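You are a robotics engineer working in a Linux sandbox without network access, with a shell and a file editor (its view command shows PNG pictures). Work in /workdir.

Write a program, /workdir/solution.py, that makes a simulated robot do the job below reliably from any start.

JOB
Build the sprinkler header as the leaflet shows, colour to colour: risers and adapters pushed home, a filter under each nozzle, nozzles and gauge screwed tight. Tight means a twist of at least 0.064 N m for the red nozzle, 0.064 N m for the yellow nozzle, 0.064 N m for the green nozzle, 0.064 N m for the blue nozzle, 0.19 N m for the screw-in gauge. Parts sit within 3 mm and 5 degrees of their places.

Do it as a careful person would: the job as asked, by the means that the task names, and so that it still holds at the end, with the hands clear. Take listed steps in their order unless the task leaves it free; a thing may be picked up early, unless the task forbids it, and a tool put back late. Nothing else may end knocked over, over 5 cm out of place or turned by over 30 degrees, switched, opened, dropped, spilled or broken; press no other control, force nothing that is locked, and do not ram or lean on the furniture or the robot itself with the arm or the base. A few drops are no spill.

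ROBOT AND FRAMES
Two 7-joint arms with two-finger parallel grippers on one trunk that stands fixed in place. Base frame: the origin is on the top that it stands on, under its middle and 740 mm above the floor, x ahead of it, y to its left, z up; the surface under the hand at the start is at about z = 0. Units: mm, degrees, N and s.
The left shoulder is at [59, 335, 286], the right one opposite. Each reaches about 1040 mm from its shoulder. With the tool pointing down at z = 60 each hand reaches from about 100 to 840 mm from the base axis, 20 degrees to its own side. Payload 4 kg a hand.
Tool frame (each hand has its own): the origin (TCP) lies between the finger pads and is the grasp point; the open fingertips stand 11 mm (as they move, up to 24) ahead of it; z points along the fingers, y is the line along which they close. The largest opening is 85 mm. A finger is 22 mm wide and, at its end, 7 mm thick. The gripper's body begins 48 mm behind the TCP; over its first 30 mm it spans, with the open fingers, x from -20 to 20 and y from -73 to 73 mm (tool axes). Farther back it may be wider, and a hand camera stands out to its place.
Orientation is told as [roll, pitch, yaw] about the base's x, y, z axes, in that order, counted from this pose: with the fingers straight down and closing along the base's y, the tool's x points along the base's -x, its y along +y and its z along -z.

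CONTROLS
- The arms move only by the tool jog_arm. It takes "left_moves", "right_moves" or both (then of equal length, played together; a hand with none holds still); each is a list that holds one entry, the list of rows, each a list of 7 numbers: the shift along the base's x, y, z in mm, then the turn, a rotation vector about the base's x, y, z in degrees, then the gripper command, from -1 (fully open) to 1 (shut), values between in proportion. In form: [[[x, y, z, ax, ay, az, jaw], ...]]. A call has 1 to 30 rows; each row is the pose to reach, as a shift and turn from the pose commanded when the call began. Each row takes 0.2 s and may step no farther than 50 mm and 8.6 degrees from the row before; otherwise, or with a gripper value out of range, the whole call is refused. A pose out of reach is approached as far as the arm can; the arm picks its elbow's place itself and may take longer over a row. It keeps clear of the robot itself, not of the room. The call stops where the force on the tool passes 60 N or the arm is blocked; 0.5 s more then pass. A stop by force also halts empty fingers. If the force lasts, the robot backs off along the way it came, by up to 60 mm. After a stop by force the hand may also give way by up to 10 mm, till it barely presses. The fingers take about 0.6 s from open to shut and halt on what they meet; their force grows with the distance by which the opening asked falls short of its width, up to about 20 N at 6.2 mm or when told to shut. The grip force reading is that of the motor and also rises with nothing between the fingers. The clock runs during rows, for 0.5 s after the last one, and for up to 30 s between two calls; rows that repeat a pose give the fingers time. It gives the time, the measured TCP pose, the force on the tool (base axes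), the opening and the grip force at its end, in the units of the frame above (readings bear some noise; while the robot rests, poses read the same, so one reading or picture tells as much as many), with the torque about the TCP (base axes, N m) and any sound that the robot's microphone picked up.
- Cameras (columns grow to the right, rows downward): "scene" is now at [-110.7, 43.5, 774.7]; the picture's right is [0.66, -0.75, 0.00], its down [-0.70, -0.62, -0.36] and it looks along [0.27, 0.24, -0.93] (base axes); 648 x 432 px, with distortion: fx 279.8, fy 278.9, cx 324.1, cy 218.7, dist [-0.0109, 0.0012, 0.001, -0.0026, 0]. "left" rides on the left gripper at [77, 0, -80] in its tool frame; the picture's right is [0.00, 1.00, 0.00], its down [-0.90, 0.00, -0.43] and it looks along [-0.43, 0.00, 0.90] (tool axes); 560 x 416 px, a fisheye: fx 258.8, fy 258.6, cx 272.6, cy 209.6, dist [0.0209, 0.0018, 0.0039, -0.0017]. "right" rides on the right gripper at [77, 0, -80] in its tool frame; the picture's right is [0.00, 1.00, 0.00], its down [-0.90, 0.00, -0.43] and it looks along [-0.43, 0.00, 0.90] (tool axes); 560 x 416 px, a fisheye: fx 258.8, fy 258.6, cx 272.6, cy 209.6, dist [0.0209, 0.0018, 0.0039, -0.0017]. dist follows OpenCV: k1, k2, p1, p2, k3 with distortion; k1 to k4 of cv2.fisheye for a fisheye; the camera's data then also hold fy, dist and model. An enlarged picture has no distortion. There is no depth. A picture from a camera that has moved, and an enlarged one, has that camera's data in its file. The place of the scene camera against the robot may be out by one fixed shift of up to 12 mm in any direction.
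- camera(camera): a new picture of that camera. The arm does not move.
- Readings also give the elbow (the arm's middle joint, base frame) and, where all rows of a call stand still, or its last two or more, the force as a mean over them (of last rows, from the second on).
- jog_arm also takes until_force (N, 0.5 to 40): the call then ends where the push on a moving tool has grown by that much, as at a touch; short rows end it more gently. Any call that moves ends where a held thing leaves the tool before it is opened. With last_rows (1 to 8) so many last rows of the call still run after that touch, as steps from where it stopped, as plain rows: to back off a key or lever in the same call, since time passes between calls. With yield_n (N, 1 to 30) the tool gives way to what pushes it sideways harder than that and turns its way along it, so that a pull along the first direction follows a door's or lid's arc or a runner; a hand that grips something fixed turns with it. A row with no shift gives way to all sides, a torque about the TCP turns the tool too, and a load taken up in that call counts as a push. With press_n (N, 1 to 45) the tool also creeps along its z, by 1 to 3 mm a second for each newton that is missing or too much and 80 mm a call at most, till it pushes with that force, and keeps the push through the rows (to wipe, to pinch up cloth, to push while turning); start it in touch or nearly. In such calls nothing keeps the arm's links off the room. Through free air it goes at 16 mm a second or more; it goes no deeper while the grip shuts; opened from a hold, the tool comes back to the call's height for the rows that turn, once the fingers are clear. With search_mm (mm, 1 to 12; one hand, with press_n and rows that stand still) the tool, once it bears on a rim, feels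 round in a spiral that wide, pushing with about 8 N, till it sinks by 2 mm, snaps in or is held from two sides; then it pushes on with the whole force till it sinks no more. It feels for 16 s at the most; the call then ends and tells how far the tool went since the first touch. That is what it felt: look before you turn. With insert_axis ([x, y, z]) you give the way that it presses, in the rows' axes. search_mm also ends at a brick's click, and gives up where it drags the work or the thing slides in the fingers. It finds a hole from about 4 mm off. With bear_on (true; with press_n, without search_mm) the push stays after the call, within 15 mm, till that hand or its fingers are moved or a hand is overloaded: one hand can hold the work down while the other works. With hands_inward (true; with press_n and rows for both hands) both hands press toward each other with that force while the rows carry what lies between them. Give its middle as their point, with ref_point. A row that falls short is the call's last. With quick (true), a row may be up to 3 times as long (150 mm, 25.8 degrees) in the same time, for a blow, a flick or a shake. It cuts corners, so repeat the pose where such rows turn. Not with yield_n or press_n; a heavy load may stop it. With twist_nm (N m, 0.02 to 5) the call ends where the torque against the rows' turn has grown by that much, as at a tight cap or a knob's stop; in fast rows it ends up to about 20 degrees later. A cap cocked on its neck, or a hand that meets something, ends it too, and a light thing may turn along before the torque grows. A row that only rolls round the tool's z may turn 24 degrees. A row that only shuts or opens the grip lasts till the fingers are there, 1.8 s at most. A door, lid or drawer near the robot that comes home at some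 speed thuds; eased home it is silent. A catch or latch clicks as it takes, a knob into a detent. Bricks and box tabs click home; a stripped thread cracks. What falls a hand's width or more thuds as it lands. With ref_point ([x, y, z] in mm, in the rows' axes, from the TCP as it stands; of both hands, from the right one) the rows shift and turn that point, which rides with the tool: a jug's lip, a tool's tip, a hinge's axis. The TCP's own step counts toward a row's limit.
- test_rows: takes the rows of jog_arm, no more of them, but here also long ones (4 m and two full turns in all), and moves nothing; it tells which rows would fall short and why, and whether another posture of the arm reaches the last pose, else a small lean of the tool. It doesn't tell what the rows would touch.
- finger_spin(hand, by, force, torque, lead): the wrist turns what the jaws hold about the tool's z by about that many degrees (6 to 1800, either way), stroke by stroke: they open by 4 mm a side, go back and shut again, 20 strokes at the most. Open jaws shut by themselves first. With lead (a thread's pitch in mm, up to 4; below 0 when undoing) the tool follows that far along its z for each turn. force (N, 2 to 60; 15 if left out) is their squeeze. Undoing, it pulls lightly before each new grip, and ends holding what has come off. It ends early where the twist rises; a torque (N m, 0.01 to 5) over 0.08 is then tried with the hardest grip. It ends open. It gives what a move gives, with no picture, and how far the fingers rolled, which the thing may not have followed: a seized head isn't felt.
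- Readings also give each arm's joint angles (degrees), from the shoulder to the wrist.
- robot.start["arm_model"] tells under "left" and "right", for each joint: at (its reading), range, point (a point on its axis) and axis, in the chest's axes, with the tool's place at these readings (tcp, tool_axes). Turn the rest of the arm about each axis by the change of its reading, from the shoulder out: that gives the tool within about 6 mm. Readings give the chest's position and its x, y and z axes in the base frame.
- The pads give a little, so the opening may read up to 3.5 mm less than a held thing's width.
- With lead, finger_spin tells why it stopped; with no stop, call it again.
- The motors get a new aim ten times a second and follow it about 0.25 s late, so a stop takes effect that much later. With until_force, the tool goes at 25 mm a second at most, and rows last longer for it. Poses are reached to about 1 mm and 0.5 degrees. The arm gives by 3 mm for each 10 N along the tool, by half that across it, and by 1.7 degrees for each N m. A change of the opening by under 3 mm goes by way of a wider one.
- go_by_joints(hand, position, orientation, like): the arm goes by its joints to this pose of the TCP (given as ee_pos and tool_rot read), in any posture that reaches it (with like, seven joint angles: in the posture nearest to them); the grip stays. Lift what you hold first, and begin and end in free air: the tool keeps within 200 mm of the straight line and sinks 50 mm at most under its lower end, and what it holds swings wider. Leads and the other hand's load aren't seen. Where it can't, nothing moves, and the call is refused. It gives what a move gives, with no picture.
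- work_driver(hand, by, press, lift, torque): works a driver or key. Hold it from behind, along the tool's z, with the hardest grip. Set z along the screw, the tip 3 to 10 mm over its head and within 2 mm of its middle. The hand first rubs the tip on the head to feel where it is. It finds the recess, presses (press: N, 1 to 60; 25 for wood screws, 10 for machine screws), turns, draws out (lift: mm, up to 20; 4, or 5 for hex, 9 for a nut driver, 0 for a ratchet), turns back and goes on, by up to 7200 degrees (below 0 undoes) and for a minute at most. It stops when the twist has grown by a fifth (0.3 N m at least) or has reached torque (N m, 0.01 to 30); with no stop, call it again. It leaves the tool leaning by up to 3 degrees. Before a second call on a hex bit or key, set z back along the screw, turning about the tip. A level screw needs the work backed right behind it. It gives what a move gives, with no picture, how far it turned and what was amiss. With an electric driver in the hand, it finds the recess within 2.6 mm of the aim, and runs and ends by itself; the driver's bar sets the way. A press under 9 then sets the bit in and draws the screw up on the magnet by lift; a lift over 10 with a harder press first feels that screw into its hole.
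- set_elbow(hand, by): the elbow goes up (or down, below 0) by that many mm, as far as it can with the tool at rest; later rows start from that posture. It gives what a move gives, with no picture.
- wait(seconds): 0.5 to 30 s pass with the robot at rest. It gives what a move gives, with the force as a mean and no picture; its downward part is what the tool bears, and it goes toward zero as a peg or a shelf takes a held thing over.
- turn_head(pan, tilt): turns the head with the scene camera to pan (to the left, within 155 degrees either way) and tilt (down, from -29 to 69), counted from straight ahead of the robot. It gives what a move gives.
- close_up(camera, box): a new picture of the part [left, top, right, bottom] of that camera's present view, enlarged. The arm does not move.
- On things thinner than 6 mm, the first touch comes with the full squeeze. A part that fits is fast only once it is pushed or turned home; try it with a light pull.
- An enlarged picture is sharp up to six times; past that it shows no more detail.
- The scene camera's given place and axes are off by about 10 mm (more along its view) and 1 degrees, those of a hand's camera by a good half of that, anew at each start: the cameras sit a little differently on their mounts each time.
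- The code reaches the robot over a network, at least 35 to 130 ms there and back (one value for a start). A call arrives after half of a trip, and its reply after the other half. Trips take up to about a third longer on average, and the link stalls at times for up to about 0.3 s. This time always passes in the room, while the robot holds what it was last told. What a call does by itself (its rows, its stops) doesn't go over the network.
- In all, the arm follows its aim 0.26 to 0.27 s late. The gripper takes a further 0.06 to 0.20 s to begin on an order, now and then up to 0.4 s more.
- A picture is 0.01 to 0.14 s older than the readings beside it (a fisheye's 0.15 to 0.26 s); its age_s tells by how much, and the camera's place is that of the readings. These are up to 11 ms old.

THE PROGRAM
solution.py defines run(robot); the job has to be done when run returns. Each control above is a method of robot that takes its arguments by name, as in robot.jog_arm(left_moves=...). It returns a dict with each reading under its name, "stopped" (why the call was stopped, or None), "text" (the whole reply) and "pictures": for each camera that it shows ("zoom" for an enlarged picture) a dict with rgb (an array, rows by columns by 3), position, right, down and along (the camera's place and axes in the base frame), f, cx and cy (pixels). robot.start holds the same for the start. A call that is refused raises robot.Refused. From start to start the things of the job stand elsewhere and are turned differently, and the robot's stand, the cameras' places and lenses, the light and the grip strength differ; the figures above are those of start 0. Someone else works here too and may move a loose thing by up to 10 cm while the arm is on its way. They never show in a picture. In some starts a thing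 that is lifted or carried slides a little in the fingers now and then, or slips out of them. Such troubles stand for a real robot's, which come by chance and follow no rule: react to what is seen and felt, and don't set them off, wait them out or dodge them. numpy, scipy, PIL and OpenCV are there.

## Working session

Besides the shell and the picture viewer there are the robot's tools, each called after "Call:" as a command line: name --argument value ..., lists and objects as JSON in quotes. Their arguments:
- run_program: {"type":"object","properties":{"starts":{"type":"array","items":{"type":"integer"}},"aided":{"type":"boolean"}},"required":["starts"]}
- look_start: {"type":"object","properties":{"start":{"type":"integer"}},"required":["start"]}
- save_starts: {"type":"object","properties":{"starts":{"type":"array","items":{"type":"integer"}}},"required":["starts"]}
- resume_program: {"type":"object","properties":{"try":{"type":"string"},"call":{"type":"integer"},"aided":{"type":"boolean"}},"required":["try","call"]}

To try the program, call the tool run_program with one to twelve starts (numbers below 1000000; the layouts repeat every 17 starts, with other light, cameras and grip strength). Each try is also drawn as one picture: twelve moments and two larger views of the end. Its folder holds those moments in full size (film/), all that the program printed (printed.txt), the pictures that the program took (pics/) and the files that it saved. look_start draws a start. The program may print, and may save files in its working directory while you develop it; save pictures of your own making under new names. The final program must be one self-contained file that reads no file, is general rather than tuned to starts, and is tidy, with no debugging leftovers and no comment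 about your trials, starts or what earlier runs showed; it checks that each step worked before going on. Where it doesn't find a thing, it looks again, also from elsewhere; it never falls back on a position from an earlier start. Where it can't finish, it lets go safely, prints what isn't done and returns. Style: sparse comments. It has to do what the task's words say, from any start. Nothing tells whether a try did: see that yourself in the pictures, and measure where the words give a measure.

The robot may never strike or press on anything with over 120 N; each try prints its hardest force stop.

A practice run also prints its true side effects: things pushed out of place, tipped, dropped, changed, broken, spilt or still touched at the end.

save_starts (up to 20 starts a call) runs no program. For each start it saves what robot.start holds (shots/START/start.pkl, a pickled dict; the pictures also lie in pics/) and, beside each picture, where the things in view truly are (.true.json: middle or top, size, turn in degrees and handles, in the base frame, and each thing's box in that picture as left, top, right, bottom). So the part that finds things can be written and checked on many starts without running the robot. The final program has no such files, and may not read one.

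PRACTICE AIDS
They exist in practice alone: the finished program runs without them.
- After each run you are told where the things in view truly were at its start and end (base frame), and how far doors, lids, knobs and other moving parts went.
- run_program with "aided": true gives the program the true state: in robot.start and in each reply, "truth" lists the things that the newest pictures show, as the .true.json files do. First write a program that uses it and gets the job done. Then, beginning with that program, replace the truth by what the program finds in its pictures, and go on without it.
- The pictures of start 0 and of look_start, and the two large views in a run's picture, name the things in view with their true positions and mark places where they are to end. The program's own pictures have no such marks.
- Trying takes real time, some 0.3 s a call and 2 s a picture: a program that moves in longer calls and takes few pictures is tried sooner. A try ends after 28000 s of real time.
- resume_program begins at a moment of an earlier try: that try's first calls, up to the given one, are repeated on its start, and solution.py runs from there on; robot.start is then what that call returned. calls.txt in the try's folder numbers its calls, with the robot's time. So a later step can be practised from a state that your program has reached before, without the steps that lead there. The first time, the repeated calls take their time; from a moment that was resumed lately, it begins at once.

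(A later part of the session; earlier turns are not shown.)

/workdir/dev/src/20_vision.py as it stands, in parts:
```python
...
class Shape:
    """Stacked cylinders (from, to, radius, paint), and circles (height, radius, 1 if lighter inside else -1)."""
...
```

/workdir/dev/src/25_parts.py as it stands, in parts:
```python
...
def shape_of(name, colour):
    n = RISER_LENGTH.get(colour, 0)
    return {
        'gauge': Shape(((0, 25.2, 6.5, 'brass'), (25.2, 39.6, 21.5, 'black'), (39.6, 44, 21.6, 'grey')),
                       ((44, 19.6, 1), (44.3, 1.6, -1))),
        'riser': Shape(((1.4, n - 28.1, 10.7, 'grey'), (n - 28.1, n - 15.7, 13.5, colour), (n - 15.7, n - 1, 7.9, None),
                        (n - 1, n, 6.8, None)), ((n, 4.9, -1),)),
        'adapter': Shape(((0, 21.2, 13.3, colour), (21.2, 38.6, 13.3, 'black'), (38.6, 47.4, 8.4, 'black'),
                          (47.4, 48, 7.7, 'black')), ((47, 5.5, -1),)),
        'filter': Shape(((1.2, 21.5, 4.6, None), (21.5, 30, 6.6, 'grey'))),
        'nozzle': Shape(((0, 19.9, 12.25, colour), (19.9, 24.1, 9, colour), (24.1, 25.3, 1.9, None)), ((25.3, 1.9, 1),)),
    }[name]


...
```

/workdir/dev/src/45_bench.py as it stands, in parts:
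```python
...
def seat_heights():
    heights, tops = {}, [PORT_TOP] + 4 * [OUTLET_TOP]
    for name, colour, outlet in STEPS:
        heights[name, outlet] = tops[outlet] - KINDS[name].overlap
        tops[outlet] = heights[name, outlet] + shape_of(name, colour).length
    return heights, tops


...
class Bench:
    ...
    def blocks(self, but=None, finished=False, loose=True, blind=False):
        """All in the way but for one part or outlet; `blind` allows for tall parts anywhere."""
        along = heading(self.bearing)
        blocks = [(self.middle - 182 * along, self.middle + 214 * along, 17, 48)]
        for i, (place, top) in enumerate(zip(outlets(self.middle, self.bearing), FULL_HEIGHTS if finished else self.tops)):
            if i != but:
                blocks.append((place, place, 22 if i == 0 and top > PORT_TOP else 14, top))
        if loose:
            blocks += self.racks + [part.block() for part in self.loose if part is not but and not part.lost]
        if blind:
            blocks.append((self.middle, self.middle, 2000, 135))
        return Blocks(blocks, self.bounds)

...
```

```bash
cd /workdir; cat dev/src/50*.py; cat dev/tail.py
```

```text
# ---------------------------------------------------------------- the job

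# cost, lean of the hand, offset of the part across the fingers
GRASPS = sorted((15 * bool(lean) + 1.5 * abs(lean) + 3 * abs(offset), lean, offset)
                for lean in (0, 4, -4, 10, -10, 20, -20, 30, -30, 45, -45, 60) for offset in (0, 6, -6))
# along the manifold, yaw against it, distance
CALIBRATION_VIEWS = ((-70, 0, 170), (0, 0, 290), (-70, 180, 290), (0, 180, 170), (-35, 90, 180), (-70, 130, 280),
                     (0, 50, 180), (-35, 90, 280), (0, 130, 180), (-70, 50, 280))
SPARE_OPENING = 14.0
EASY = 90.0


@dataclass
class Plan:
    cost: float
    arm: Arm
    hold: Hold
    position: np.ndarray
    axes: np.ndarray
    foot: np.ndarray


class Job:
    def __init__(self, robot):
        self.rig = Rig(robot)
        self.bench = Bench(*self.find_manifold())

    def find_manifold(self):
        score, middle, bearing = find_manifold(self.rig.scene(), (300, 80), (160, 480), range(0, 360, 5))
        if score < 1.7:
            raise Trouble('the manifold is not to be seen')
        return middle, bearing

    def park(self, arm, blocks):
        """Takes the arm up and out to its own side."""
        y = min(self.bench.middle[1] + 530, 700) if arm.side == 'left' else min(self.bench.middle[1] - 450, -520)
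        space = Space(arm, blocks)
        poses = [(0.0, np.array([x, y, 400.0]), tool_axes(yaw)) for yaw in range(0, 360, 20) for x in (240, 280, 320)]
        pose = space.best_pose(poses, arm.outline())
        if not pose:
            raise Trouble(f'no place of rest for the {arm.side} arm')
        space.travel(*pose[1:3])
        arm.rest, arm.parked = arm.joints, True

    def go(self, arm, position, axes, blocks):
        other = self.rig.other(arm)
        if not other.parked:
            self.park(other, blocks)
        Space(arm, blocks).travel(position, axes)

    def look(self, arm, point, distance, blocks, yaws=range(0, 360, 15)):
        pose = Space(arm, blocks).viewpoint(point, distance, yaws)
        if pose:
            self.go(arm, *pose[1:3], blocks)
            return arm.picture()

    def calibrate(self, arm, blocks):
        """Finds how the hand's camera sits, from close-ups of the sockets; gives the manifold's place and the views."""
        bench, close_ups, views = self.bench, [], []
        for along, yaw, distance in CALIBRATION_VIEWS:
            point = bench.middle + along * heading(bench.bearing) + OUTLET_TOP * UP
            whole = self.look(arm, point, distance, blocks, bench.bearing + yaw + np.array([0, -20, 20]))
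            if not whole:
                continue
            views.append(whole)
            places = outlets(*find_manifold(whole, bench.middle, (50, 50), [bench.bearing])[1:])
            for i, top in enumerate(places + OUTLET_TOP * UP):
                if i and whole.shows(top, 30) and angle_between(whole.eye - top, UP) < 45:
                    close_ups.append((self.rig.close_up(arm.side, whole, top, 34), i, places[i]))
            result = len(views) >= 5 and calibrate(close_ups, bench.middle, bench.bearing)
            if result:
                arm.fix = result[0]
                return result[1:], views
        raise Trouble(f'the sockets are not clear to the {arm.side} camera')

    def survey(self):
        """Each hand's camera looks over its side of the bench."""
        bench, views, places = self.bench, [], []
        scene_middle, blocks = bench.middle, bench.blocks(blind=True)
        arms = self.rig.arms[::1 if bench.middle[1] > 0 else -1]
        self.park(arms[1], blocks)
        for arm in arms:
            wide = [self.look(arm, bench.middle + arm.mirror * point, 330, blocks) for point in ([-50, 300, 30], [-80, 70, 30])]
            place, near = self.calibrate(arm, blocks)
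            places.append(place)
            for view in filter(None, wide + near):
                view.correct(arm.fix)
                views.append(view)
            self.park(arm, blocks)
        bench.middle, bench.bearing = (np.mean(values, 0) for values in zip(*places))
        scene = self.rig.scene()
        scene.correct(np.r_[(bench.middle - scene_middle) @ scene.axes, 0, 0, 0])
        bench.measure_depths(views + [scene])
        bench.notice(views)
        return places

    def search(self, part):
        """Looks all over the bench, starting where the part was last."""
        bench = self.bench
        part.lost = True
        last = bench.middle if part.foot is None else part.foot
        points = [bench.middle + [x, y, 0] for x in (-210, -70, 70) for y in range(-400, 401, 200)]
        for point in [last] + sorted(points, key=lambda point: np.linalg.norm(point - last)):
            for arm in sorted(self.rig.arms, key=lambda arm: arm.parked):
                view = self.look(arm, at_height(point, 20), 300, bench.blocks(blind=True))
                if view:
                    bench.notice([view])
                    break
            if not part.lost:
                return
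        raise Trouble(f'the {part} is nowhere to be seen')

    def place_pose(self, arm, hold, foot, blocks, since=None):
        poses = hold.poses(foot)
        if hold.part.kind.thread and hold.centred:
            mid_stroke = arm.solve(*hold.pose(foot, np.arange(0, 360, 10)))[0][:, 6] + 60 * arm.mirror[1]
            poses = [(0.3 * max(abs(angle) - 70, 0), *pose[1:]) for angle, pose in zip(mid_stroke, poses)]
        points = hand_points(hold.part.kind.width + SPARE_OPENING)
        return Space(arm, blocks).best_pose(poses, points, since=since, rise=50)

    def plan(self, part, feet, outlet=None, finished=False, limit=np.inf):
        """The cheapest way to take the part and stand it on one of these feet, or None."""
        best, points = None, hand_points(part.kind.width + SPARE_OPENING)
        round_part, round_foot = self.bench.blocks(part, finished), self.bench.blocks(part if outlet is None else outlet)
        for (cost, lean, offset), arm in itertools.product(GRASPS, self.rig.arms):
            hold = Hold.planned(part, lean, offset)
            cost += 15 * arm.parked + 20 * bool(part.kind.thread and outlet is not None and not hold.centred)
            pick = cost + 10 < limit and Space(arm, round_part).best_pose(
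                hold.poses(part.foot), points, rise=70, limit=limit - cost)
            for foot in feet if pick else ():
                place = self.place_pose(arm, hold, foot, round_foot, pick[3])
                if place and cost + pick[0] + place[0] < limit:
                    limit = cost + pick[0] + place[0]
                    best = Plan(limit, arm, hold, *pick[1:3], foot)
        return best

    def detour(self, part, outlet, finished):
        """A plan for standing the part on a spot from where it is easily fitted, or None."""
        bench, foot, axis, spots = self.bench, part.foot, part.axis, []
        for spot in bench.free_spots(part):
            part.foot, part.axis = spot, UP
            if len(spots) < 4 and self.plan(part, [bench.seat(part.name, outlet)], outlet, finished, limit=EASY - 15):
                spots.append(spot)
        part.foot, part.axis = foot, axis
        return self.plan(part, spots)

    def pick(self, plan):
        bench, arm, part = self.bench, plan.arm, plan.hold.part
        rise = max(part.block()[3] + 20, 66) - (plan.position + hand_points(40) @ plan.axes.T)[:, 2].min()
        arm.grip(part.kind.width + SPARE_OPENING)
        self.go(arm, plan.position + rise * UP, plan.axes, bench.blocks())
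        middle = part.foot + part.axis * (part.shape.length - 12)
        found = match(arm.close_up(middle, 45), part.looks(part.foot[2] > 0), part.foot, 8, part.axis)
        if found.score < 0.8 * part.kind.sure:
            part.lost = True
            raise Trouble(f'the {part} is not where it was')
        position = plan.position + found.foot - part.foot
        part.foot = found.foot
        arm.move(position + rise * UP, settle=1)
        stop = arm.slide(position, step=5, until_force=8)
        if not stop:
            arm.grip(0)
        if stop or abs(arm.gap - part.kind.width) > 3.5:
            part.lost = True
            self.let_go(arm, part, rise)
            raise Trouble(f'the fingers missed the {part}')
        arm.load = replace(plan.hold)
        self.measure_hold(arm, part.foot[2])
        bench.loose.remove(part)
        arm.move(arm.aim[0] + 25 * UP, step=8, settle=0)

    def measure_hold(self, arm, z=None):
        hold = arm.load
        foot, axis = arm.position + arm.axes @ hold.foot, arm.axes @ hold.axis
        shape = hold.part.shape
        view = arm.close_up(foot + axis * shape.length / 2, shape.length / 2 + 20)
        found = match(view, shape, foot if z is None else at_height(foot, z), 5, axis)
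        hold.foot = (found.foot - arm.position) @ arm.axes
        return found

    def let_go(self, arm, part, rise):
        arm.load = None
        arm.grip(part.kind.width + SPARE_OPENING)
        arm.move(arm.aim[0] + rise * UP, step=15)

    def carry(self, arm, foot, outlet=None):
        """Brings the held part over its place; gives the tool's position that stands it there."""
        hold, bench = arm.load, self.bench
        pose = self.place_pose(arm, hold, foot, bench.blocks(outlet))
        if not pose:
            raise Trouble(f'no room to put the {hold.part} down')
        self.go(arm, pose[1] + (66 if outlet is None else 22 + hold.part.kind.overlap) * UP, pose[2], bench.blocks())
        if abs(arm.gap - hold.part.kind.width) > 3.5:
            raise Trouble(f'the {hold.part} has slipped out')
        self.measure_hold(arm)
        return foot - pose[2] @ hold.foot

    def set_down(self, arm, spot):
        part = arm.load.part
        position = self.carry(arm, spot)
        arm.move(position + 8 * UP, step=12, settle=1)
        arm.slide(position - 3 * UP, step=2, until_force=4)
        self.let_go(arm, part, part.kind.reach + 25)
        self.bench.loose.append(part)
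        self.bench.put(part, spot, UP)

    def fit(self, arm, outlet):
        hold, part, kind = arm.load, arm.load.part, arm.load.part.kind
        seat = self.bench.seat(part.name, outlet)
        position = self.carry(arm, seat, outlet)
        arm.move(position + (kind.overlap + 5) * UP, step=10)
        stop = arm.slide(position + (kind.thread - 3) * UP, step=2, until_force=5)
        left = arm.position[2] - position[2] - kind.thread
        if kind.thread:
            if not hold.centred:
                self.let_go(arm, part, kind.reach + 15)
                self.bench.tops[outlet] = seat[2] + kind.thread + part.shape.length
                arm = self.straddle(part, seat + kind.thread * UP, outlet)
            self.screw(arm, part)
        elif part.name != 'filter':
            stop = arm.slide(position - 8 * UP, step=2, until_force=20)
            snapped = 'snap' in self.rig.state['text']
            arm.move(at_height(arm.position, arm.position[2] + 1))
        self.let_go(arm, part, kind.reach + 25)
        found = match(arm.close_up(seat + part.shape.length * UP, 45), part.shape, seat, 6)
        self.bench.tops[outlet] = seat[2] + part.shape.length
        return found

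    def straddle(self, part, foot, outlet):
        """Brings open fingers squarely round a part that stands on its thread; gives the arm."""
        options = []
        for arm, lean in itertools.product(self.rig.arms, (0, 2, -2, 4, -4)):
            pose = self.place_pose(arm, Hold.planned(part, lean), foot - part.kind.thread * UP, self.bench.blocks(outlet))
            if pose:
                options.append((pose[0] + 30 * arm.parked + 10 * abs(lean), arm, pose[1] + part.kind.thread * UP, pose[2]))
        if not options:
            raise Trouble(f'the {part} cannot be turned')
        _, arm, position, axes = min(options, key=lambda option: option[0])
        arm.grip(part.kind.width + SPARE_OPENING)
        self.go(arm, position + (part.kind.reach + 20) * UP, axes, self.bench.blocks())
        arm.move(position, step=5, until_force=8)
        return arm

    def screw(self, arm, part):
        kind = part.kind
        for _ in range(6):
            reply = self.rig.call('finger_spin', hand=arm.side, by=720, force=30, torque=kind.torque, lead=1.5)
            arm.aim = arm.position, arm.axes
            if reply['stopped']:
                break
        arm.opening = arm.gap

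    def clear_way(self):
        """Parts that would be hard to take from between the finished columns are stood aside first."""
        for part, (name, _, outlet) in zip(list(self.bench.loose), STEPS):
            if not part.kind.racked and not part.lost and not self.plan(
                    part, [self.bench.seat(name, outlet)], outlet, finished=True, limit=EASY + 20):
                detour = self.detour(part, outlet, finished=True)
                if detour:
                    self.pick(detour)
                    self.set_down(detour.arm, detour.foot)

    def step(self, name, colour, outlet):
        bench = self.bench
        for _ in range(6):
            part = min((part for part in bench.loose if (part.name, part.colour) == (name, colour)), key=lambda part: part.lost)
            if part.lost:
                self.search(part)
            plan = self.plan(part, [bench.seat(name, outlet)], outlet)
            if not plan:
                raise Trouble(f'the {part} cannot be reached')
            try:
                self.pick(plan)
            except Trouble as trouble:
                print(f'{trouble}; trying again')
                continue
            return self.fit(plan.arm, outlet)
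        raise Trouble(f'the {part} could not be picked up')

    def build(self):
        self.survey()
        self.clear_way()
        for step in STEPS:
            self.step(*step)
        for arm in self.rig.arms:
            if not arm.parked:
                self.park(arm, self.bench.blocks())


def run(robot):
    try:
        Job(robot).build()
    except Trouble as trouble:
        print(f'Not done: {trouble}')


# ---- dev logging
import pickle, time, sys, traceback
np.set_printoptions(precision=1, suppress=True, linewidth=250)
_log = open('log.txt', 'w'); _shots = []; _J = {}
def say(*a): print(*a, file=_log, flush=True)
def _f(x):
    if isinstance(x, Match): return f'M({x.foot} ax{np.round(x.axis,2).tolist()} e{x.edge:.2f} p{x.paint:.2f} r{x.ring:.2f} s{x.score:.2f})'
    if isinstance(x, Plan): return f'Plan({x.cost:.0f} {x.arm.side} {x.hold.part} lean{x.hold.lean:.0f} f{x.hold.foot} at{x.position} to{x.foot})'
    if isinstance(x, Arm): return x.side
    if isinstance(x, Hold): return f'Hold({x.foot} lean{x.lean:.1f})'
    if isinstance(x, (list, tuple)): return '[' + ' '.join(map(_f, x[:5])) + ']' if len(x) < 6 else f'<{len(x)}>'
    if isinstance(x, View): return 'V'
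    if isinstance(x, np.ndarray) and x.ndim > 1: return 'R'
    if isinstance(x, float): return f'{x:.2f}'
    return str(x)
def _wrap(cls, name, enter=True):
    if not hasattr(cls, name): return
    fn = getattr(cls, name)
    def w(self, *a, **k):
        if enter: say(f'> {name}', *map(_f, a), f'cpu{time.process_time():.0f}')
        try: r = fn(self, *a, **k)
        except Trouble as e: say(f'! {name}: {e}'); raise
        if r is not None: say(f'< {name}', _f(r))
        return r
    setattr(cls, name, w)
for _n in 'survey search pick measure_hold set_down fit straddle screw clear_way step park push press verify recover enter tamp'.split(): _wrap(Job, _n)
for _n in 'detour find_manifold'.split(): _wrap(Job, _n, False)
_match = match
def match(view, *a, **k):
    m = _match(view, *a, **k)
    if sys._getframe(1).f_code.co_name not in ('spot', '<listcomp>', 'calibrate', 'gone'): say('   match', _f(m))
    return m
_cu = Rig.close_up
def _close_up(self, camera, whole, point, radius):
    v = _cu(self, camera, whole, point, radius)
    arm = [a for a in self.arms if a.side == camera]
    _shots.append(dict(n=self.robot.n, caller=sys._getframe(2).f_code.co_name, pic={k: x for k, x in self.robot.last['pictures']['zoom'].items() if k != 'rgb'}, mount=whole.mount, fix=whole.fix, point=point,
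                       pose=arm and (arm[0].position, arm[0].axes), hold=arm and arm[0].load and (arm[0].load.foot, arm[0].load.axis), part=_J.get('part'), truth=self.robot.last.get('truth')))
    return v
Rig.close_up = _close_up
_pick = Job.pick
def _p(self, plan): _J['part'] = (plan.hold.part.name, plan.hold.part.colour); return _pick(self, plan)
Job.pick = _p
class _Robot:
    def __init__(s, r): s.r = r; s.start = r.start; s.Refused = r.Refused; s.n = 0; s.side = 'left'
    def __getattr__(s, name):
        def call(**k):
            s.n += 1
            try: r = s.last = getattr(s.r, name)(**k)
            except s.Refused as e: say(f'  {s.n} {name} REFUSED {e}'); raise
            if name in ('camera', 'close_up'):
                t = ''
                if r.get('truth') and _J.get('part'):
                    nm, col = _J['part']
                    T = r['truth']; T = T['things'] if isinstance(T, dict) else T
                    t = [(x.get('centre'), x.get('tilt')) for x in T if nm in x['name'] and (not col or col in x['name'])]
                say(f'  {s.n} {name} {k["camera"]}', t); return r
            h = s.side = k.get('hand') or ('left' if 'left_moves' in k else 'right' if 'right_moves' in k else s.side)
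            rows = k.get(h + '_moves'); o = {a: b for a, b in k.items() if 'moves' not in a and a not in ('hand', 'like', 'position', 'orientation')}
            extra = [l for l in r['text'].split('\n') if any(w in l for w in ('heard', 'rolled', 'went since', 'reach', 'left the', 'slid'))]
            say(f'  {s.n} t{r["time"]:.0f} {h[0]} {name[:4]}', np.array(rows[0][-1]) if rows else '', o or '', '->', np.array(r[h + '_ee_pos']), np.array(r[h + '_tool_rot']).round(), 'F', np.array(r[h + '_ft_force']), 'gap', r[h + '_finger_gap'],
                'q', np.array(r[h + '_joint angles']).round().astype(int) if name != 'jog_arm' else '', (r['stopped'] or '')[:110], extra or '')
            return r
        return call
_run = run
def run(robot):
    try: _run(_Robot(robot))
    except Exception: say(traceback.format_exc()); print(traceback.format_exc()[-600:])
    pickle.dump(_shots, open('shots.pkl', 'wb'))
```

```bash
cd /workdir; sed -i 's/\[PORT_TOP\] + 4 \* \[OUTLET_TOP\]/5 * [OUTLET_TOP]/; s/top > PORT_TOP/top > OUTLET_TOP/' dev/src/45_bench.py; cat /tmp/h2.py; echo ------; cat /tmp/h8.py; echo -----; cat dev/data.py; echo ----; cat dev/shots.py; cat dev/brief.sh; ls runs | tail -40
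```

```text
exec(open('/workdir/dev/shots.py').read())
S=shots('018_start2'); FX={a:f for (s,a),f in pickle.load(open('/tmp/F.pkl','rb')).items() if s==2}
side={int(l.split()[0]):l.split()[2] for l in open('/workdir/runs/018_start2/log.txt') if len(l.split())>2 and l.split()[1]=='close_up'}
for s in S: s['side']=side[s['n']]; s['view'].correct(FX[s['side']])
def held(n):
    s=[s for s in S if s['n']==n][0]; p,A=s['pose']; part=Part(*s['part']); f=p+A@s['hold'][0]
    return s,part,at_height(f,part.kind.racked)
if __name__=='__main__':
  ims=[]
  for n in map(int,sys.argv[1:]):
    s,part,f=held(n); v=s['view']; m=match(v,part.shape,f,5); p,A=s['pose']
    print(n,s['side'],part,(m.foot-p)@A,m.edge,m.paint,m.ring)
    im=cv2.resize(v.rgb[:,:,::-1],None,fx=2,fy=2,interpolation=cv2.INTER_CUBIC); draw(im,v,part.shape,m.foot,k=2)
    c=v.project(m.foot+part.shape.length/2*UP)*2; ims.append(cv2.getRectSubPix(im,(640,760),tuple(map(float,c))))
  mont(ims,3)
------
__name__='x'
import builtins; builtins.PORT_TOP=65.
exec(open('/tmp/h2.py').read())
import time; ims=[]
for n in (251,269,287,305,46,322,348,368,388):
    s,part,f=held(n); P,A=s['pose']; z=part.kind.racked
    foot=(f-P)@A; foot[1]=0; h=Hold(part,foot,UP@A); m,h=h.seen(s['view'],P,A,part.shape.above(30-z) if z else part.shape,5)
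    s2=S[S.index(s)+1]; t=time.time(); m2,h2=h.follow(s2['view'],*s2['pose'])
    print(part,h.foot,'%.1f'%h.lean,'e%.2f s%.2f'%(m.edge,m.score),'->',h2.foot-h.foot,'%.1f'%(h2.lean-h.lean),'e%.2f s%.2f'%(m2.edge,m2.score),'%.1fs'%(time.time()-t))
    if part.name in('filter',) or n in (46,368):
        v=s2['view']; im=cv2.resize(v.rgb[:,:,::-1],None,fx=2,fy=2,interpolation=cv2.INTER_CUBIC); draw(im,v,part.shape,m2.foot,m2.axis,k=2)
        c=v.project(m2.foot+part.shape.length/2*UP)*2; ims.append(cv2.getRectSubPix(im,(500,600),tuple(map(float,c))))
mont(ims,3)
-----
import pickle,sys,glob; sys.path.insert(0,'/workdir'); sys.path.insert(0,'/workdir/dev')
import os
_ns={}; exec(''.join(open(f).read() for f in sorted(glob.glob('/workdir/dev/src/*.py'))),globals())
np.set_printoptions(precision=2,suppress=True,linewidth=200)
from mont import mont
M=pickle.load(open('/workdir/dev/manifolds.pkl','rb')); LAY=pickle.load(open('/workdir/dev/layouts.pkl','rb'))
SETS={14:'016',16:'016',0:'017',2:'017',3:'017',4:'017',7:'017',10:'017',15:'017'}
def views(s,fixes=None):
    k,log=pickle.load(open(f'/workdir/runs/{SETS[s]}_start{s}/data.pkl','rb')); out={}
    for tag,side,p,A,pic in log:
        if p is None: out[side,tag]=View(pic); continue
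        if tag[-1]=='z':
            w=out[side,tag[:-1]]; v=View(pic,w.fix,w)
        else: v=View({**pic,'position':p+A@[77,0,-80]},fixes[s,side][0] if fixes else np.zeros(6))
        out[side,tag]=v
    return out
import json
def load(f,fix=np.zeros(6)):
    p=json.load(open(f[:-4]+'.json')); p['rgb']=cv2.imread(f)[:,:,::-1].copy(); return View(p,fix)
def draw(im,v,sh,foot,axis=UP,col=(255,0,255),k=1):
    fr=frame_along(axis); P=np.vstack([sh.contours((v.eye-foot)@fr)[0]]+[circle_points(*c)[0] for c in sh.circles])
    for q in ((v.project(foot+P@fr.T)+.5)*k-.5).round().astype(int):
        if 0<=q[0]<im.shape[1] and 0<=q[1]<im.shape[0]: cv2.circle(im,tuple(q.tolist()),1 if im.shape[0]>500 else 0,col,-1)
----
exec(open('/workdir/dev/data.py').read())
def shots(run):
    S=pickle.load(open(f'/workdir/runs/{run}/shots.pkl','rb')); fs=sorted(glob.glob(f'/workdir/runs/{run}/pics/*zoom*.png'))
    assert len(fs)==len(S),(len(fs),len(S))
    for s,f in zip(S,fs):
        w=type('W',(),{'mount':s['mount']})(); s['file']=f
        s['view']=View({**s['pic'],'rgb':cv2.imread(f)[:,:,::-1].copy()},s['fix'],w)
        T=s['truth'] or []; T=T['things'] if isinstance(T,dict) else T; s['truth']=T
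    return S
#!/bin/bash
# dev/brief.sh log [from to]: compact log
grep -n "" $1 | sed -n "${2:-1},${3:-\$}p" | grep -v -E "^[0-9]+:(< measure_hold|> measure_hold|< step|< fit|> park)" | grep -v -E "^[0-9]+:  [0-9]+ t[0-9]+ [lr] (go_b|jog_ \[[^]]*\]  ->).* q +(\[[^]]*\])? *$" | sed -E 's/ +/ /g; s/\[ /[/g; s/stopped in row ([0-9]+) \((left|right) hand\): the force on the tool changed[^[]*/TOUCH\1 /; s/ cpu[0-9]+//; s/ax\[-?0.0, -?0.0, 1.0\] //' | cut -c1-${W:-200}
002_start6
003_start6
004_start6
005_start6
006_start6
007_start6
008_start6
009_start6
010_start6
011_start6
012_start6
013_start6
014_start6
015_start6
016_start14
016_start16
017_start0
017_start1
017_start10
017_start13
017_start15
017_start2
017_start3
017_start31
017_start4
017_start7
018_start2
018_start6
019_start1
019_start14
019_start16
019_start2
020_start1
020_start2
```

```bash
cd /workdir; python3 - <<'E'
import re
p='dev/src/25_parts.py'; s=open(p).read()
s=s.replace("""'filter': Shape(((1.2, 21.5, 4.6, None), (21.5, 30, 6.6, 'grey'))),""","""'filter': Shape(((1.2, 21.5, 5.0, None), (21.5, 29.3, 6.6, 'grey'), (29.3, 30, 5.9, 'grey'))),""")
s=s.replace("""'nozzle': Shape(((0, 19.9, 12.25, colour), (19.9, 24.1, 9, colour), (24.1, 25.3, 1.9, None)), ((25.3, 1.9, 1),)),""","""'nozzle': Shape(((0, 19.9, 12.05, colour), (19.9, 23.4, 9, colour), (23.4, 24.1, 8.3, colour),
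                         (24.1, 25.3, 1.9, None)), ((25.3, 1.9, 1),)),""")
open(p,'w').write(s)
E
OMP_NUM_THREADS=1 timeout 200 python3 /tmp/h8.py
```

```text
filter [-0.55 -0.28 46.8 ] 0.0 e0.55 s1.02 -> [-0.1   0.35 -0.  ] 0.4 e0.55 s1.01 2.3s
filter [-0.44  0.06 46.4 ] -0.1 e0.51 s0.85 -> [ 0.13 -0.    0.  ] 0.0 e0.57 s1.04 1.8s
filter [-0.61  0.61 45.9 ] -0.1 e0.47 s0.68 -> [ 0.17 -0.53 -0.5 ] 0.0 e0.54 s0.95 1.7s
filter [-0.62 -0.34 45.7 ] 0.1 e0.49 s0.93 -> [ 0.05  0.42 -0.  ] 0.4 e0.58 s1.06 1.7s
yellow nozzle [-1.44  0.13 31.2 ] -0.2 e0.57 s1.45 -> [ 1.37 -0.05 -1.  ] -1.0 e0.64 s1.38 2.6s
red nozzle [ 0.89  0.15 32.1 ] -4.0 e0.56 s1.40 -> [ 0.37 -0.16 -0.03] -1.6 e0.59 s1.40 2.8s
yellow nozzle [-1.26  0.28 30.7 ] -0.2 e0.58 s1.33 -> [ 0.51 -0.   -1.  ] 1.0 e0.63 s1.35 3.1s
green nozzle [-0.76 -0.02 30.6 ] 0.1 e0.52 s1.19 -> [ 0.78 -0.06 -0.  ] -1.6 e0.60 s1.05 2.7s
blue nozzle [-1.6   0.01 31.1 ] -0.3 e0.56 s1.42 -> [ 0.32  0.18 -0.  ] -0.6 e0.57 s1.28 2.8s
```

View /tmp/m.png

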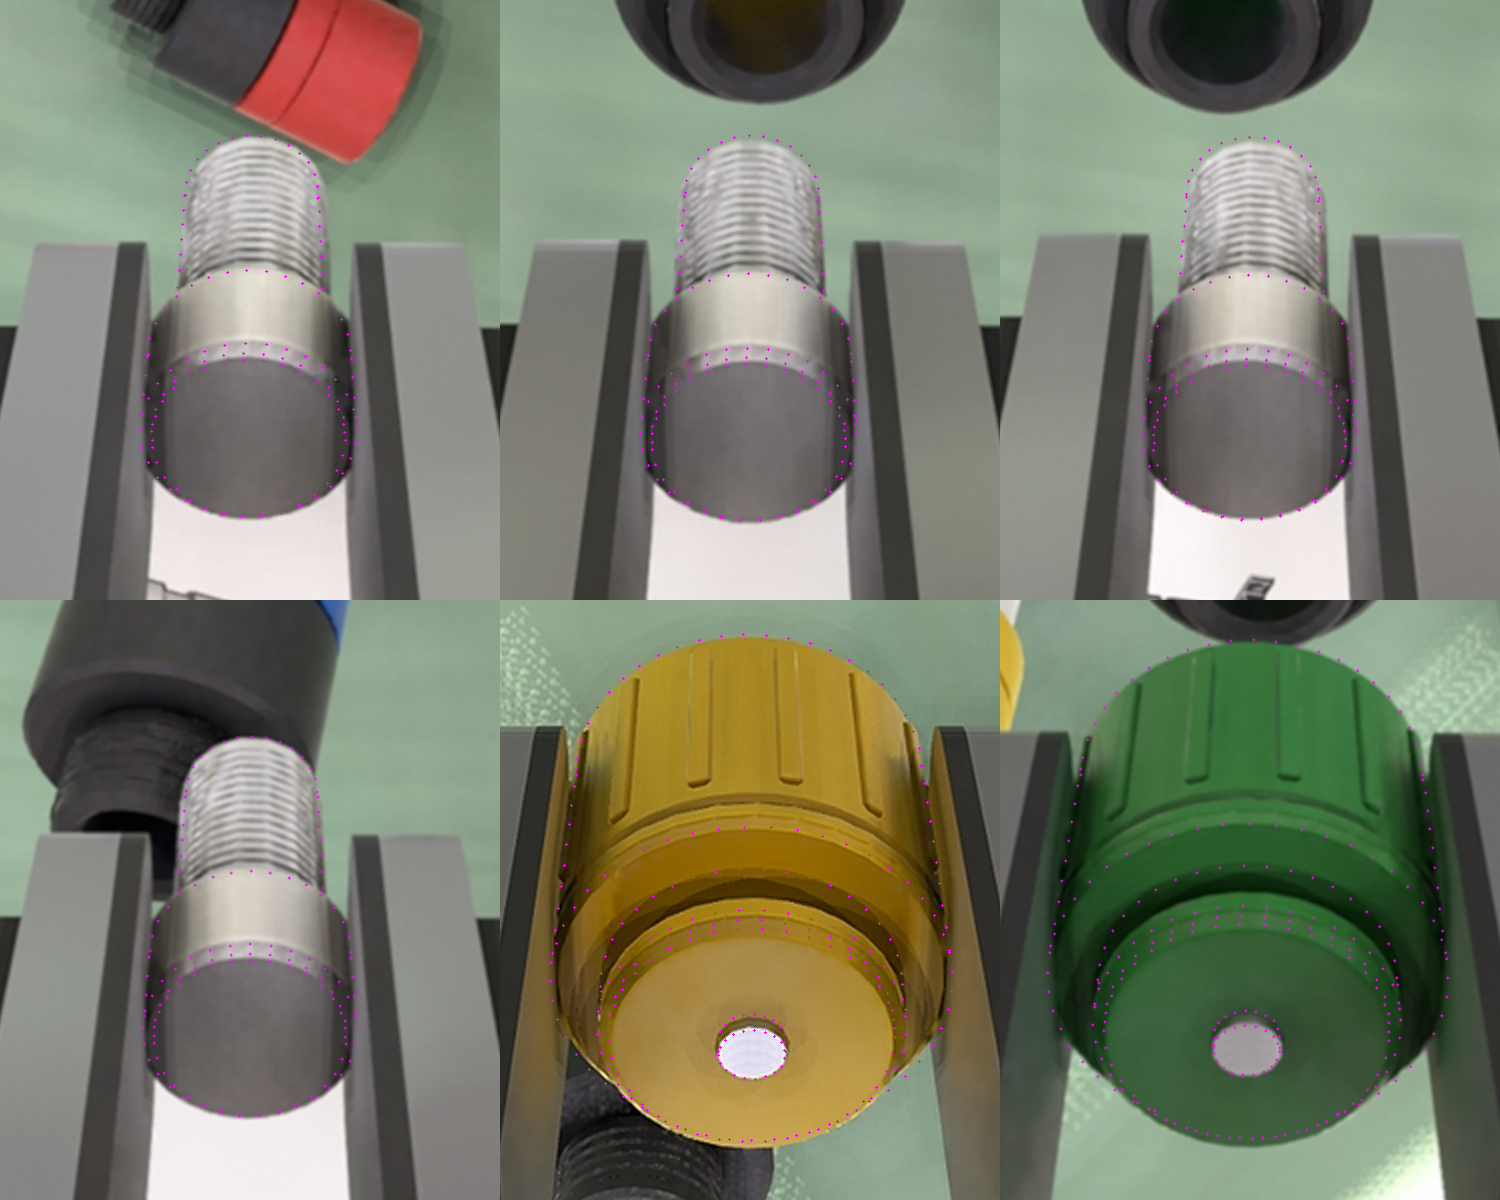

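```bash
cd /workdir; grep -n -E "^> step|until_force|finger_spin|fing |heard" runs/018_start2/log.txt | grep -v "'until_force': 8" | sed -E 's/ +/ /g; s/\[ /[/g; s/stopped in row ([0-9]+) \((left|right) hand\): the force on the tool changed[^[]*/TOUCH\1 /; s/ cpu[0-9]+//' | cut -c1-230 | head -70
```

```text
70: 53 t111 r jog_ [0. 0. -11. 0. 0. 0. 1.] {'until_force': 4} -> [181.2 179.8 31.3] [0. 0. -110.] F [-0.1 -0.7 1.1] gap 24.3 q TOUCH7 
73:> step gauge None 0
97: 70 t136 r jog_ [0. 0. -8.6 0. 0. 0. 1. ] {'until_force': 5} -> [252.3 219.3 107. ] [0. -0. -110.] F [-0.8 -1.8 3.5] gap 43.0 q 
99: 71 t188 r fing {'by': 720, 'force': 30, 'torque': 0.28, 'lead': 1.5} -> [250.3 220.5 105.2] [0. 0. 70.] F [0.6 0.4 -0.9] gap 63.7 q [87 50 32 73 -26 64 -163] ['fingers rolled: 720.0']
100: 72 t249 r fing {'by': 720, 'force': 30, 'torque': 0.28, 'lead': 1.5} -> [250.3 219.7 102.7] [1. 0. 70.] F [0.6 -0.4 0.7] gap 63.7 q [85 50 29 74 -26 64 -163] ['fingers rolled: 720.0']
101: 73 t320 r fing {'by': 720, 'force': 30, 'torque': 0.28, 'lead': 1.5} -> [250.1 219.7 100.9] [0. -1. 130.] F [0.1 0.3 -1.1] gap 63.9 q [79 48 17 74 -15 60 -110] the twist at the wrist rose to the torque asked for ['fingers rol
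108:> step riser red 1
132: 91 t349 r jog_ [0. 0. -23. 0. 0. 0. 1.] {'until_force': 5} -> [254. 145.2 125.5] [-0. -0. -70.] F [0. -0.6 -0.2] gap 27.6 q TOUCH4 
133: 92 t351 r jog_ [0.4 -0.7 -25.2 0. 0. 0. 1. ] {'until_force': 20} -> [253.7 147.6 124.5] [0. 0. -70.] F [1. 0. 0.4] gap 27.2 q TOUCH9 
141:> step riser yellow 2
166: 111 t387 l jog_ [0. 0. -23. 0. 0. 0. 1.] {'until_force': 5} -> [250.1 80.7 136.7] [0. -4. -140.] F [0.1 -0.3 -3.6] gap 27.0 q TOUCH7 
167: 112 t390 l jog_ [0.3 -1. -18.7 0. 0. 0. 1. ] {'until_force': 20} -> [251.2 79.1 126. ] [0. -4. -140.] F [-2.5 3.3 16.5] gap 27.8 q ['heard: snap']
175:> step riser green 3
200: 132 t422 l jog_ [0. 0. -23. 0. 0. 0. 1.] {'until_force': 5} -> [253.3 14.4 157.2] [0. -20. -130.] F [1.6 -1.1 -3.7] gap 27.4 q TOUCH7 
201: 133 t424 l jog_ [-0.4 -0.9 -17.5 0. 0. 0. 1. ] {'until_force': 20} -> [254.1 11.9 149. ] [0. -20. -130.] F [-0.9 1.2 12. ] gap 27.4 q 
209:> step riser blue 4
231: 150 t450 l jog_ [0. 0. -23. 0. 0. 0. 1.] {'until_force': 5} -> [249.4 -60.3 172.6] [-0. 0. -160.] F [0.7 -0.5 -2.6] gap 27.3 q TOUCH8 
232: 151 t453 l jog_ [-0.4 -0.1 -18.1 0. 0. 0. 1. ] {'until_force': 20} -> [250.1 -62.1 162.8] [0. 0. -160.] F [-1.3 1.4 12.9] gap 27.3 q ['heard: snap']
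240:> step adapter red 1
266: 171 t487 r jog_ [0. 0. -23. 0. 0. 0. 1.] {'until_force': 5} -> [248.2 150.1 137.3] [0. 0. 130.] F [0. 0.1 0.3] gap 27.1 q 
267: 172 t489 r jog_ [0. 0. -5. 0. 0. 0. 1.] {'until_force': 20} -> [247.8 150.5 132.3] [0. 0. 130.] F [-0.7 -0.9 0.2] gap 27.1 q 
269: 174 t491 r jog_ [0. 0. 0. 0. 0. 0. 0.] -> [246.2 151.2 133.1] [0. 0. 130.] F [0.2 -0.1 0.7] gap 41.1 q ['heard: thud']
275:> step adapter yellow 2
299: 191 t512 r jog_ [0. 0. -23. 0. 0. 0. 1.] {'until_force': 5} -> [247.8 82.2 171.9] [0. 0. 130.] F [-0.5 0.3 -0.1] gap 27.4 q TOUCH6 
300: 192 t515 r jog_ [0.2 -0.7 -22.2 0. 0. 0. 1. ] {'until_force': 20} -> [249.2 82.6 158.2] [-0. -0. 130.] F [0.5 -2.2 15.1] gap 27.4 q ['heard: snap']
308:> step adapter green 3
342: 217 t550 r jog_ [0. 0. -23. 0. 0. 0. 1.] {'until_force': 5} -> [254. 12.3 186.2] [-0. -0. -140.] F [2.2 1. -3.7] gap 27.0 q TOUCH8 
343: 218 t552 r jog_ [-0.4 -0.1 -17. 0. 0. 0. 1. ] {'until_force': 20} -> [255.4 13.6 177.5] [-0. 0. -140.] F [0. 0.8 12.3] gap 27.0 q ['heard: snap, snap']
351:> step adapter blue 4
375: 237 t583 r jog_ [0. 0. -23. 0. 0. 0. 1.] {'until_force': 5} -> [247.2 -56.8 211.8] [-0. -20. -40.] F [0. 0.3 0.7] gap 26.8 q TOUCH4 
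376: 238 t585 r jog_ [0.1 -0.2 -23.3 0. 0. 0. 1. ] {'until_force': 20} -> [246.1 -56. 209.9] [-0. -20. -40.] F [-0.5 0.2 -0.1] gap 27.1 q TOUCH7 
384:> step filter None 1
410: 258 t625 l jog_ [0. 0. -29. 0. 0. 0. 1.] {'until_force': 5} -> [255.9 152.1 168.7] [-0. -0. 20.] F [-0.8 -0.5 0.1] gap 13.9 q 
417:> step filter None 2
441: 276 t651 l jog_ [0. 0. -29. 0. 0. 0. 1.] {'until_force': 5} -> [255.9 80.5 210.5] [-0. 0. 10.] F [-0.6 0.1 0.2] gap 13.8 q TOUCH5 
448:> step filter None 3
472: 294 t677 l jog_ [0. 0. -29. 0. 0. 0. 1.] {'until_force': 5} -> [255. 10.8 228.4] [-0. 0. 10.] F [0.2 0.8 0.1] gap 13.6 q TOUCH5 
474: 296 t680 l jog_ [0. 0. 32.5 0. 0. 0. 0.3] -> [254.6 10.9 260.6] [-0. 0. 10.] F [-0.1 0.4 0. ] gap 27.7 q ['heard: thud']
479:> step filter None 4
502: 311 t698 l jog_ [0. 0. -29. 0. 0. 0. 1.] {'until_force': 5} -> [255. -60.1 247.6] [0. 0. 0.] F [-0.3 0.7 1.4] gap 13.6 q TOUCH4 
504: 313 t701 l jog_ [0. 0. 32.5 0. 0. 0. 0.3] -> [253.2 -59.9 280. ] [0. 0. 0.] F [-0.5 -0.7 -0.9] gap 27.6 q ['heard: thud']
509:> step nozzle red 1
533: 329 t728 l jog_ [0. 0. -21.2 0. 0. 0. 1. ] {'until_force': 5} -> [250.9 148.7 170.6] [0. -4. 130.] F [-0.8 0. -0.3] gap 24.7 q 
535: 330 t750 l fing {'by': 720, 'force': 30, 'torque': 0.085, 'lead': 1.5} -> [250.3 149.6 166.7] [-1. -4. 150.] F [-0.3 -0.3 0.1] gap 0.0 q [41 9 -3 127 1 48 -15] the grip shut on nothing ['fingers rolled: 160.0']
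542:> step nozzle yellow 2
577: 354 t792 r jog_ [0. 0. -21.2 0. 0. 0. 1. ] {'until_force': 5} -> [250.4 81.2 191.2] [-0. -0. 0.] F [-0.3 -0.1 -0.2] gap 24.5 q TOUCH12 
579: 355 t843 r fing {'by': 720, 'force': 30, 'torque': 0.085, 'lead': 1.5} -> [249.7 80.4 189.2] [0. 0. -180.] F [0.4 0.8 1.3] gap 36.5 q [72 26 10 96 -5 58 -60] ['fingers rolled: 720.0']
580: 356 t901 r fing {'by': 720, 'force': 30, 'torque': 0.085, 'lead': 1.5} -> [249.9 80.5 187.1] [-1. 1. 119.] F [0.2 -0.3 0.3] gap 37.2 q [78 26 18 97 -8 58 -119] the twist at the wrist rose to the torque asked for ['fingers rol
587:> step nozzle green 3
612: 374 t936 l jog_ [0. 0. -21.2 0. 0. 0. 1. ] {'until_force': 5} -> [249.4 9.7 208.9] [-0. 0. 130.] F [1.5 -0.8 -0.1] gap 24.0 q TOUCH11 
614: 375 t987 l fing {'by': 720, 'force': 30, 'torque': 0.085, 'lead': 1.5} -> [249.5 11.8 206.5] [1. -0. -50.] F [-0.5 0.7 -0.2] gap 36.4 q [10 35 -76 108 38 68 131] ['fingers rolled: 720.0']
615: 376 t1029 l fing {'by': 720, 'force': 30, 'torque': 0.085, 'lead': 1.5} -> [249.5 11.5 205.4] [-0. -1. -7.] F [-0.3 -0.3 -0.2] gap 36.4 q [14 28 -65 108 30 62 96] the twist at the wrist rose to the torque asked for ['fingers 
622:> step nozzle blue 4
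647: 394 t1063 r jog_ [0. 0. -21.2 0. 0. 0. 1. ] {'until_force': 5} -> [249.7 -60. 232.4] [-0. 0. -130.] F [-0.3 0.5 0. ] gap 24.3 q TOUCH9 
649: 395 t1085 r fing {'by': 720, 'force': 30, 'torque': 0.085, 'lead': 1.5} -> [249.1 -60.8 233.7] [0. 0. -100.] F [0.3 -0.1 -0.4] gap 0.0 q [47 8 -9 112 2 59 23] the grip shut on nothing ['heard: thud', 'fingers rolled: 150.0']
```

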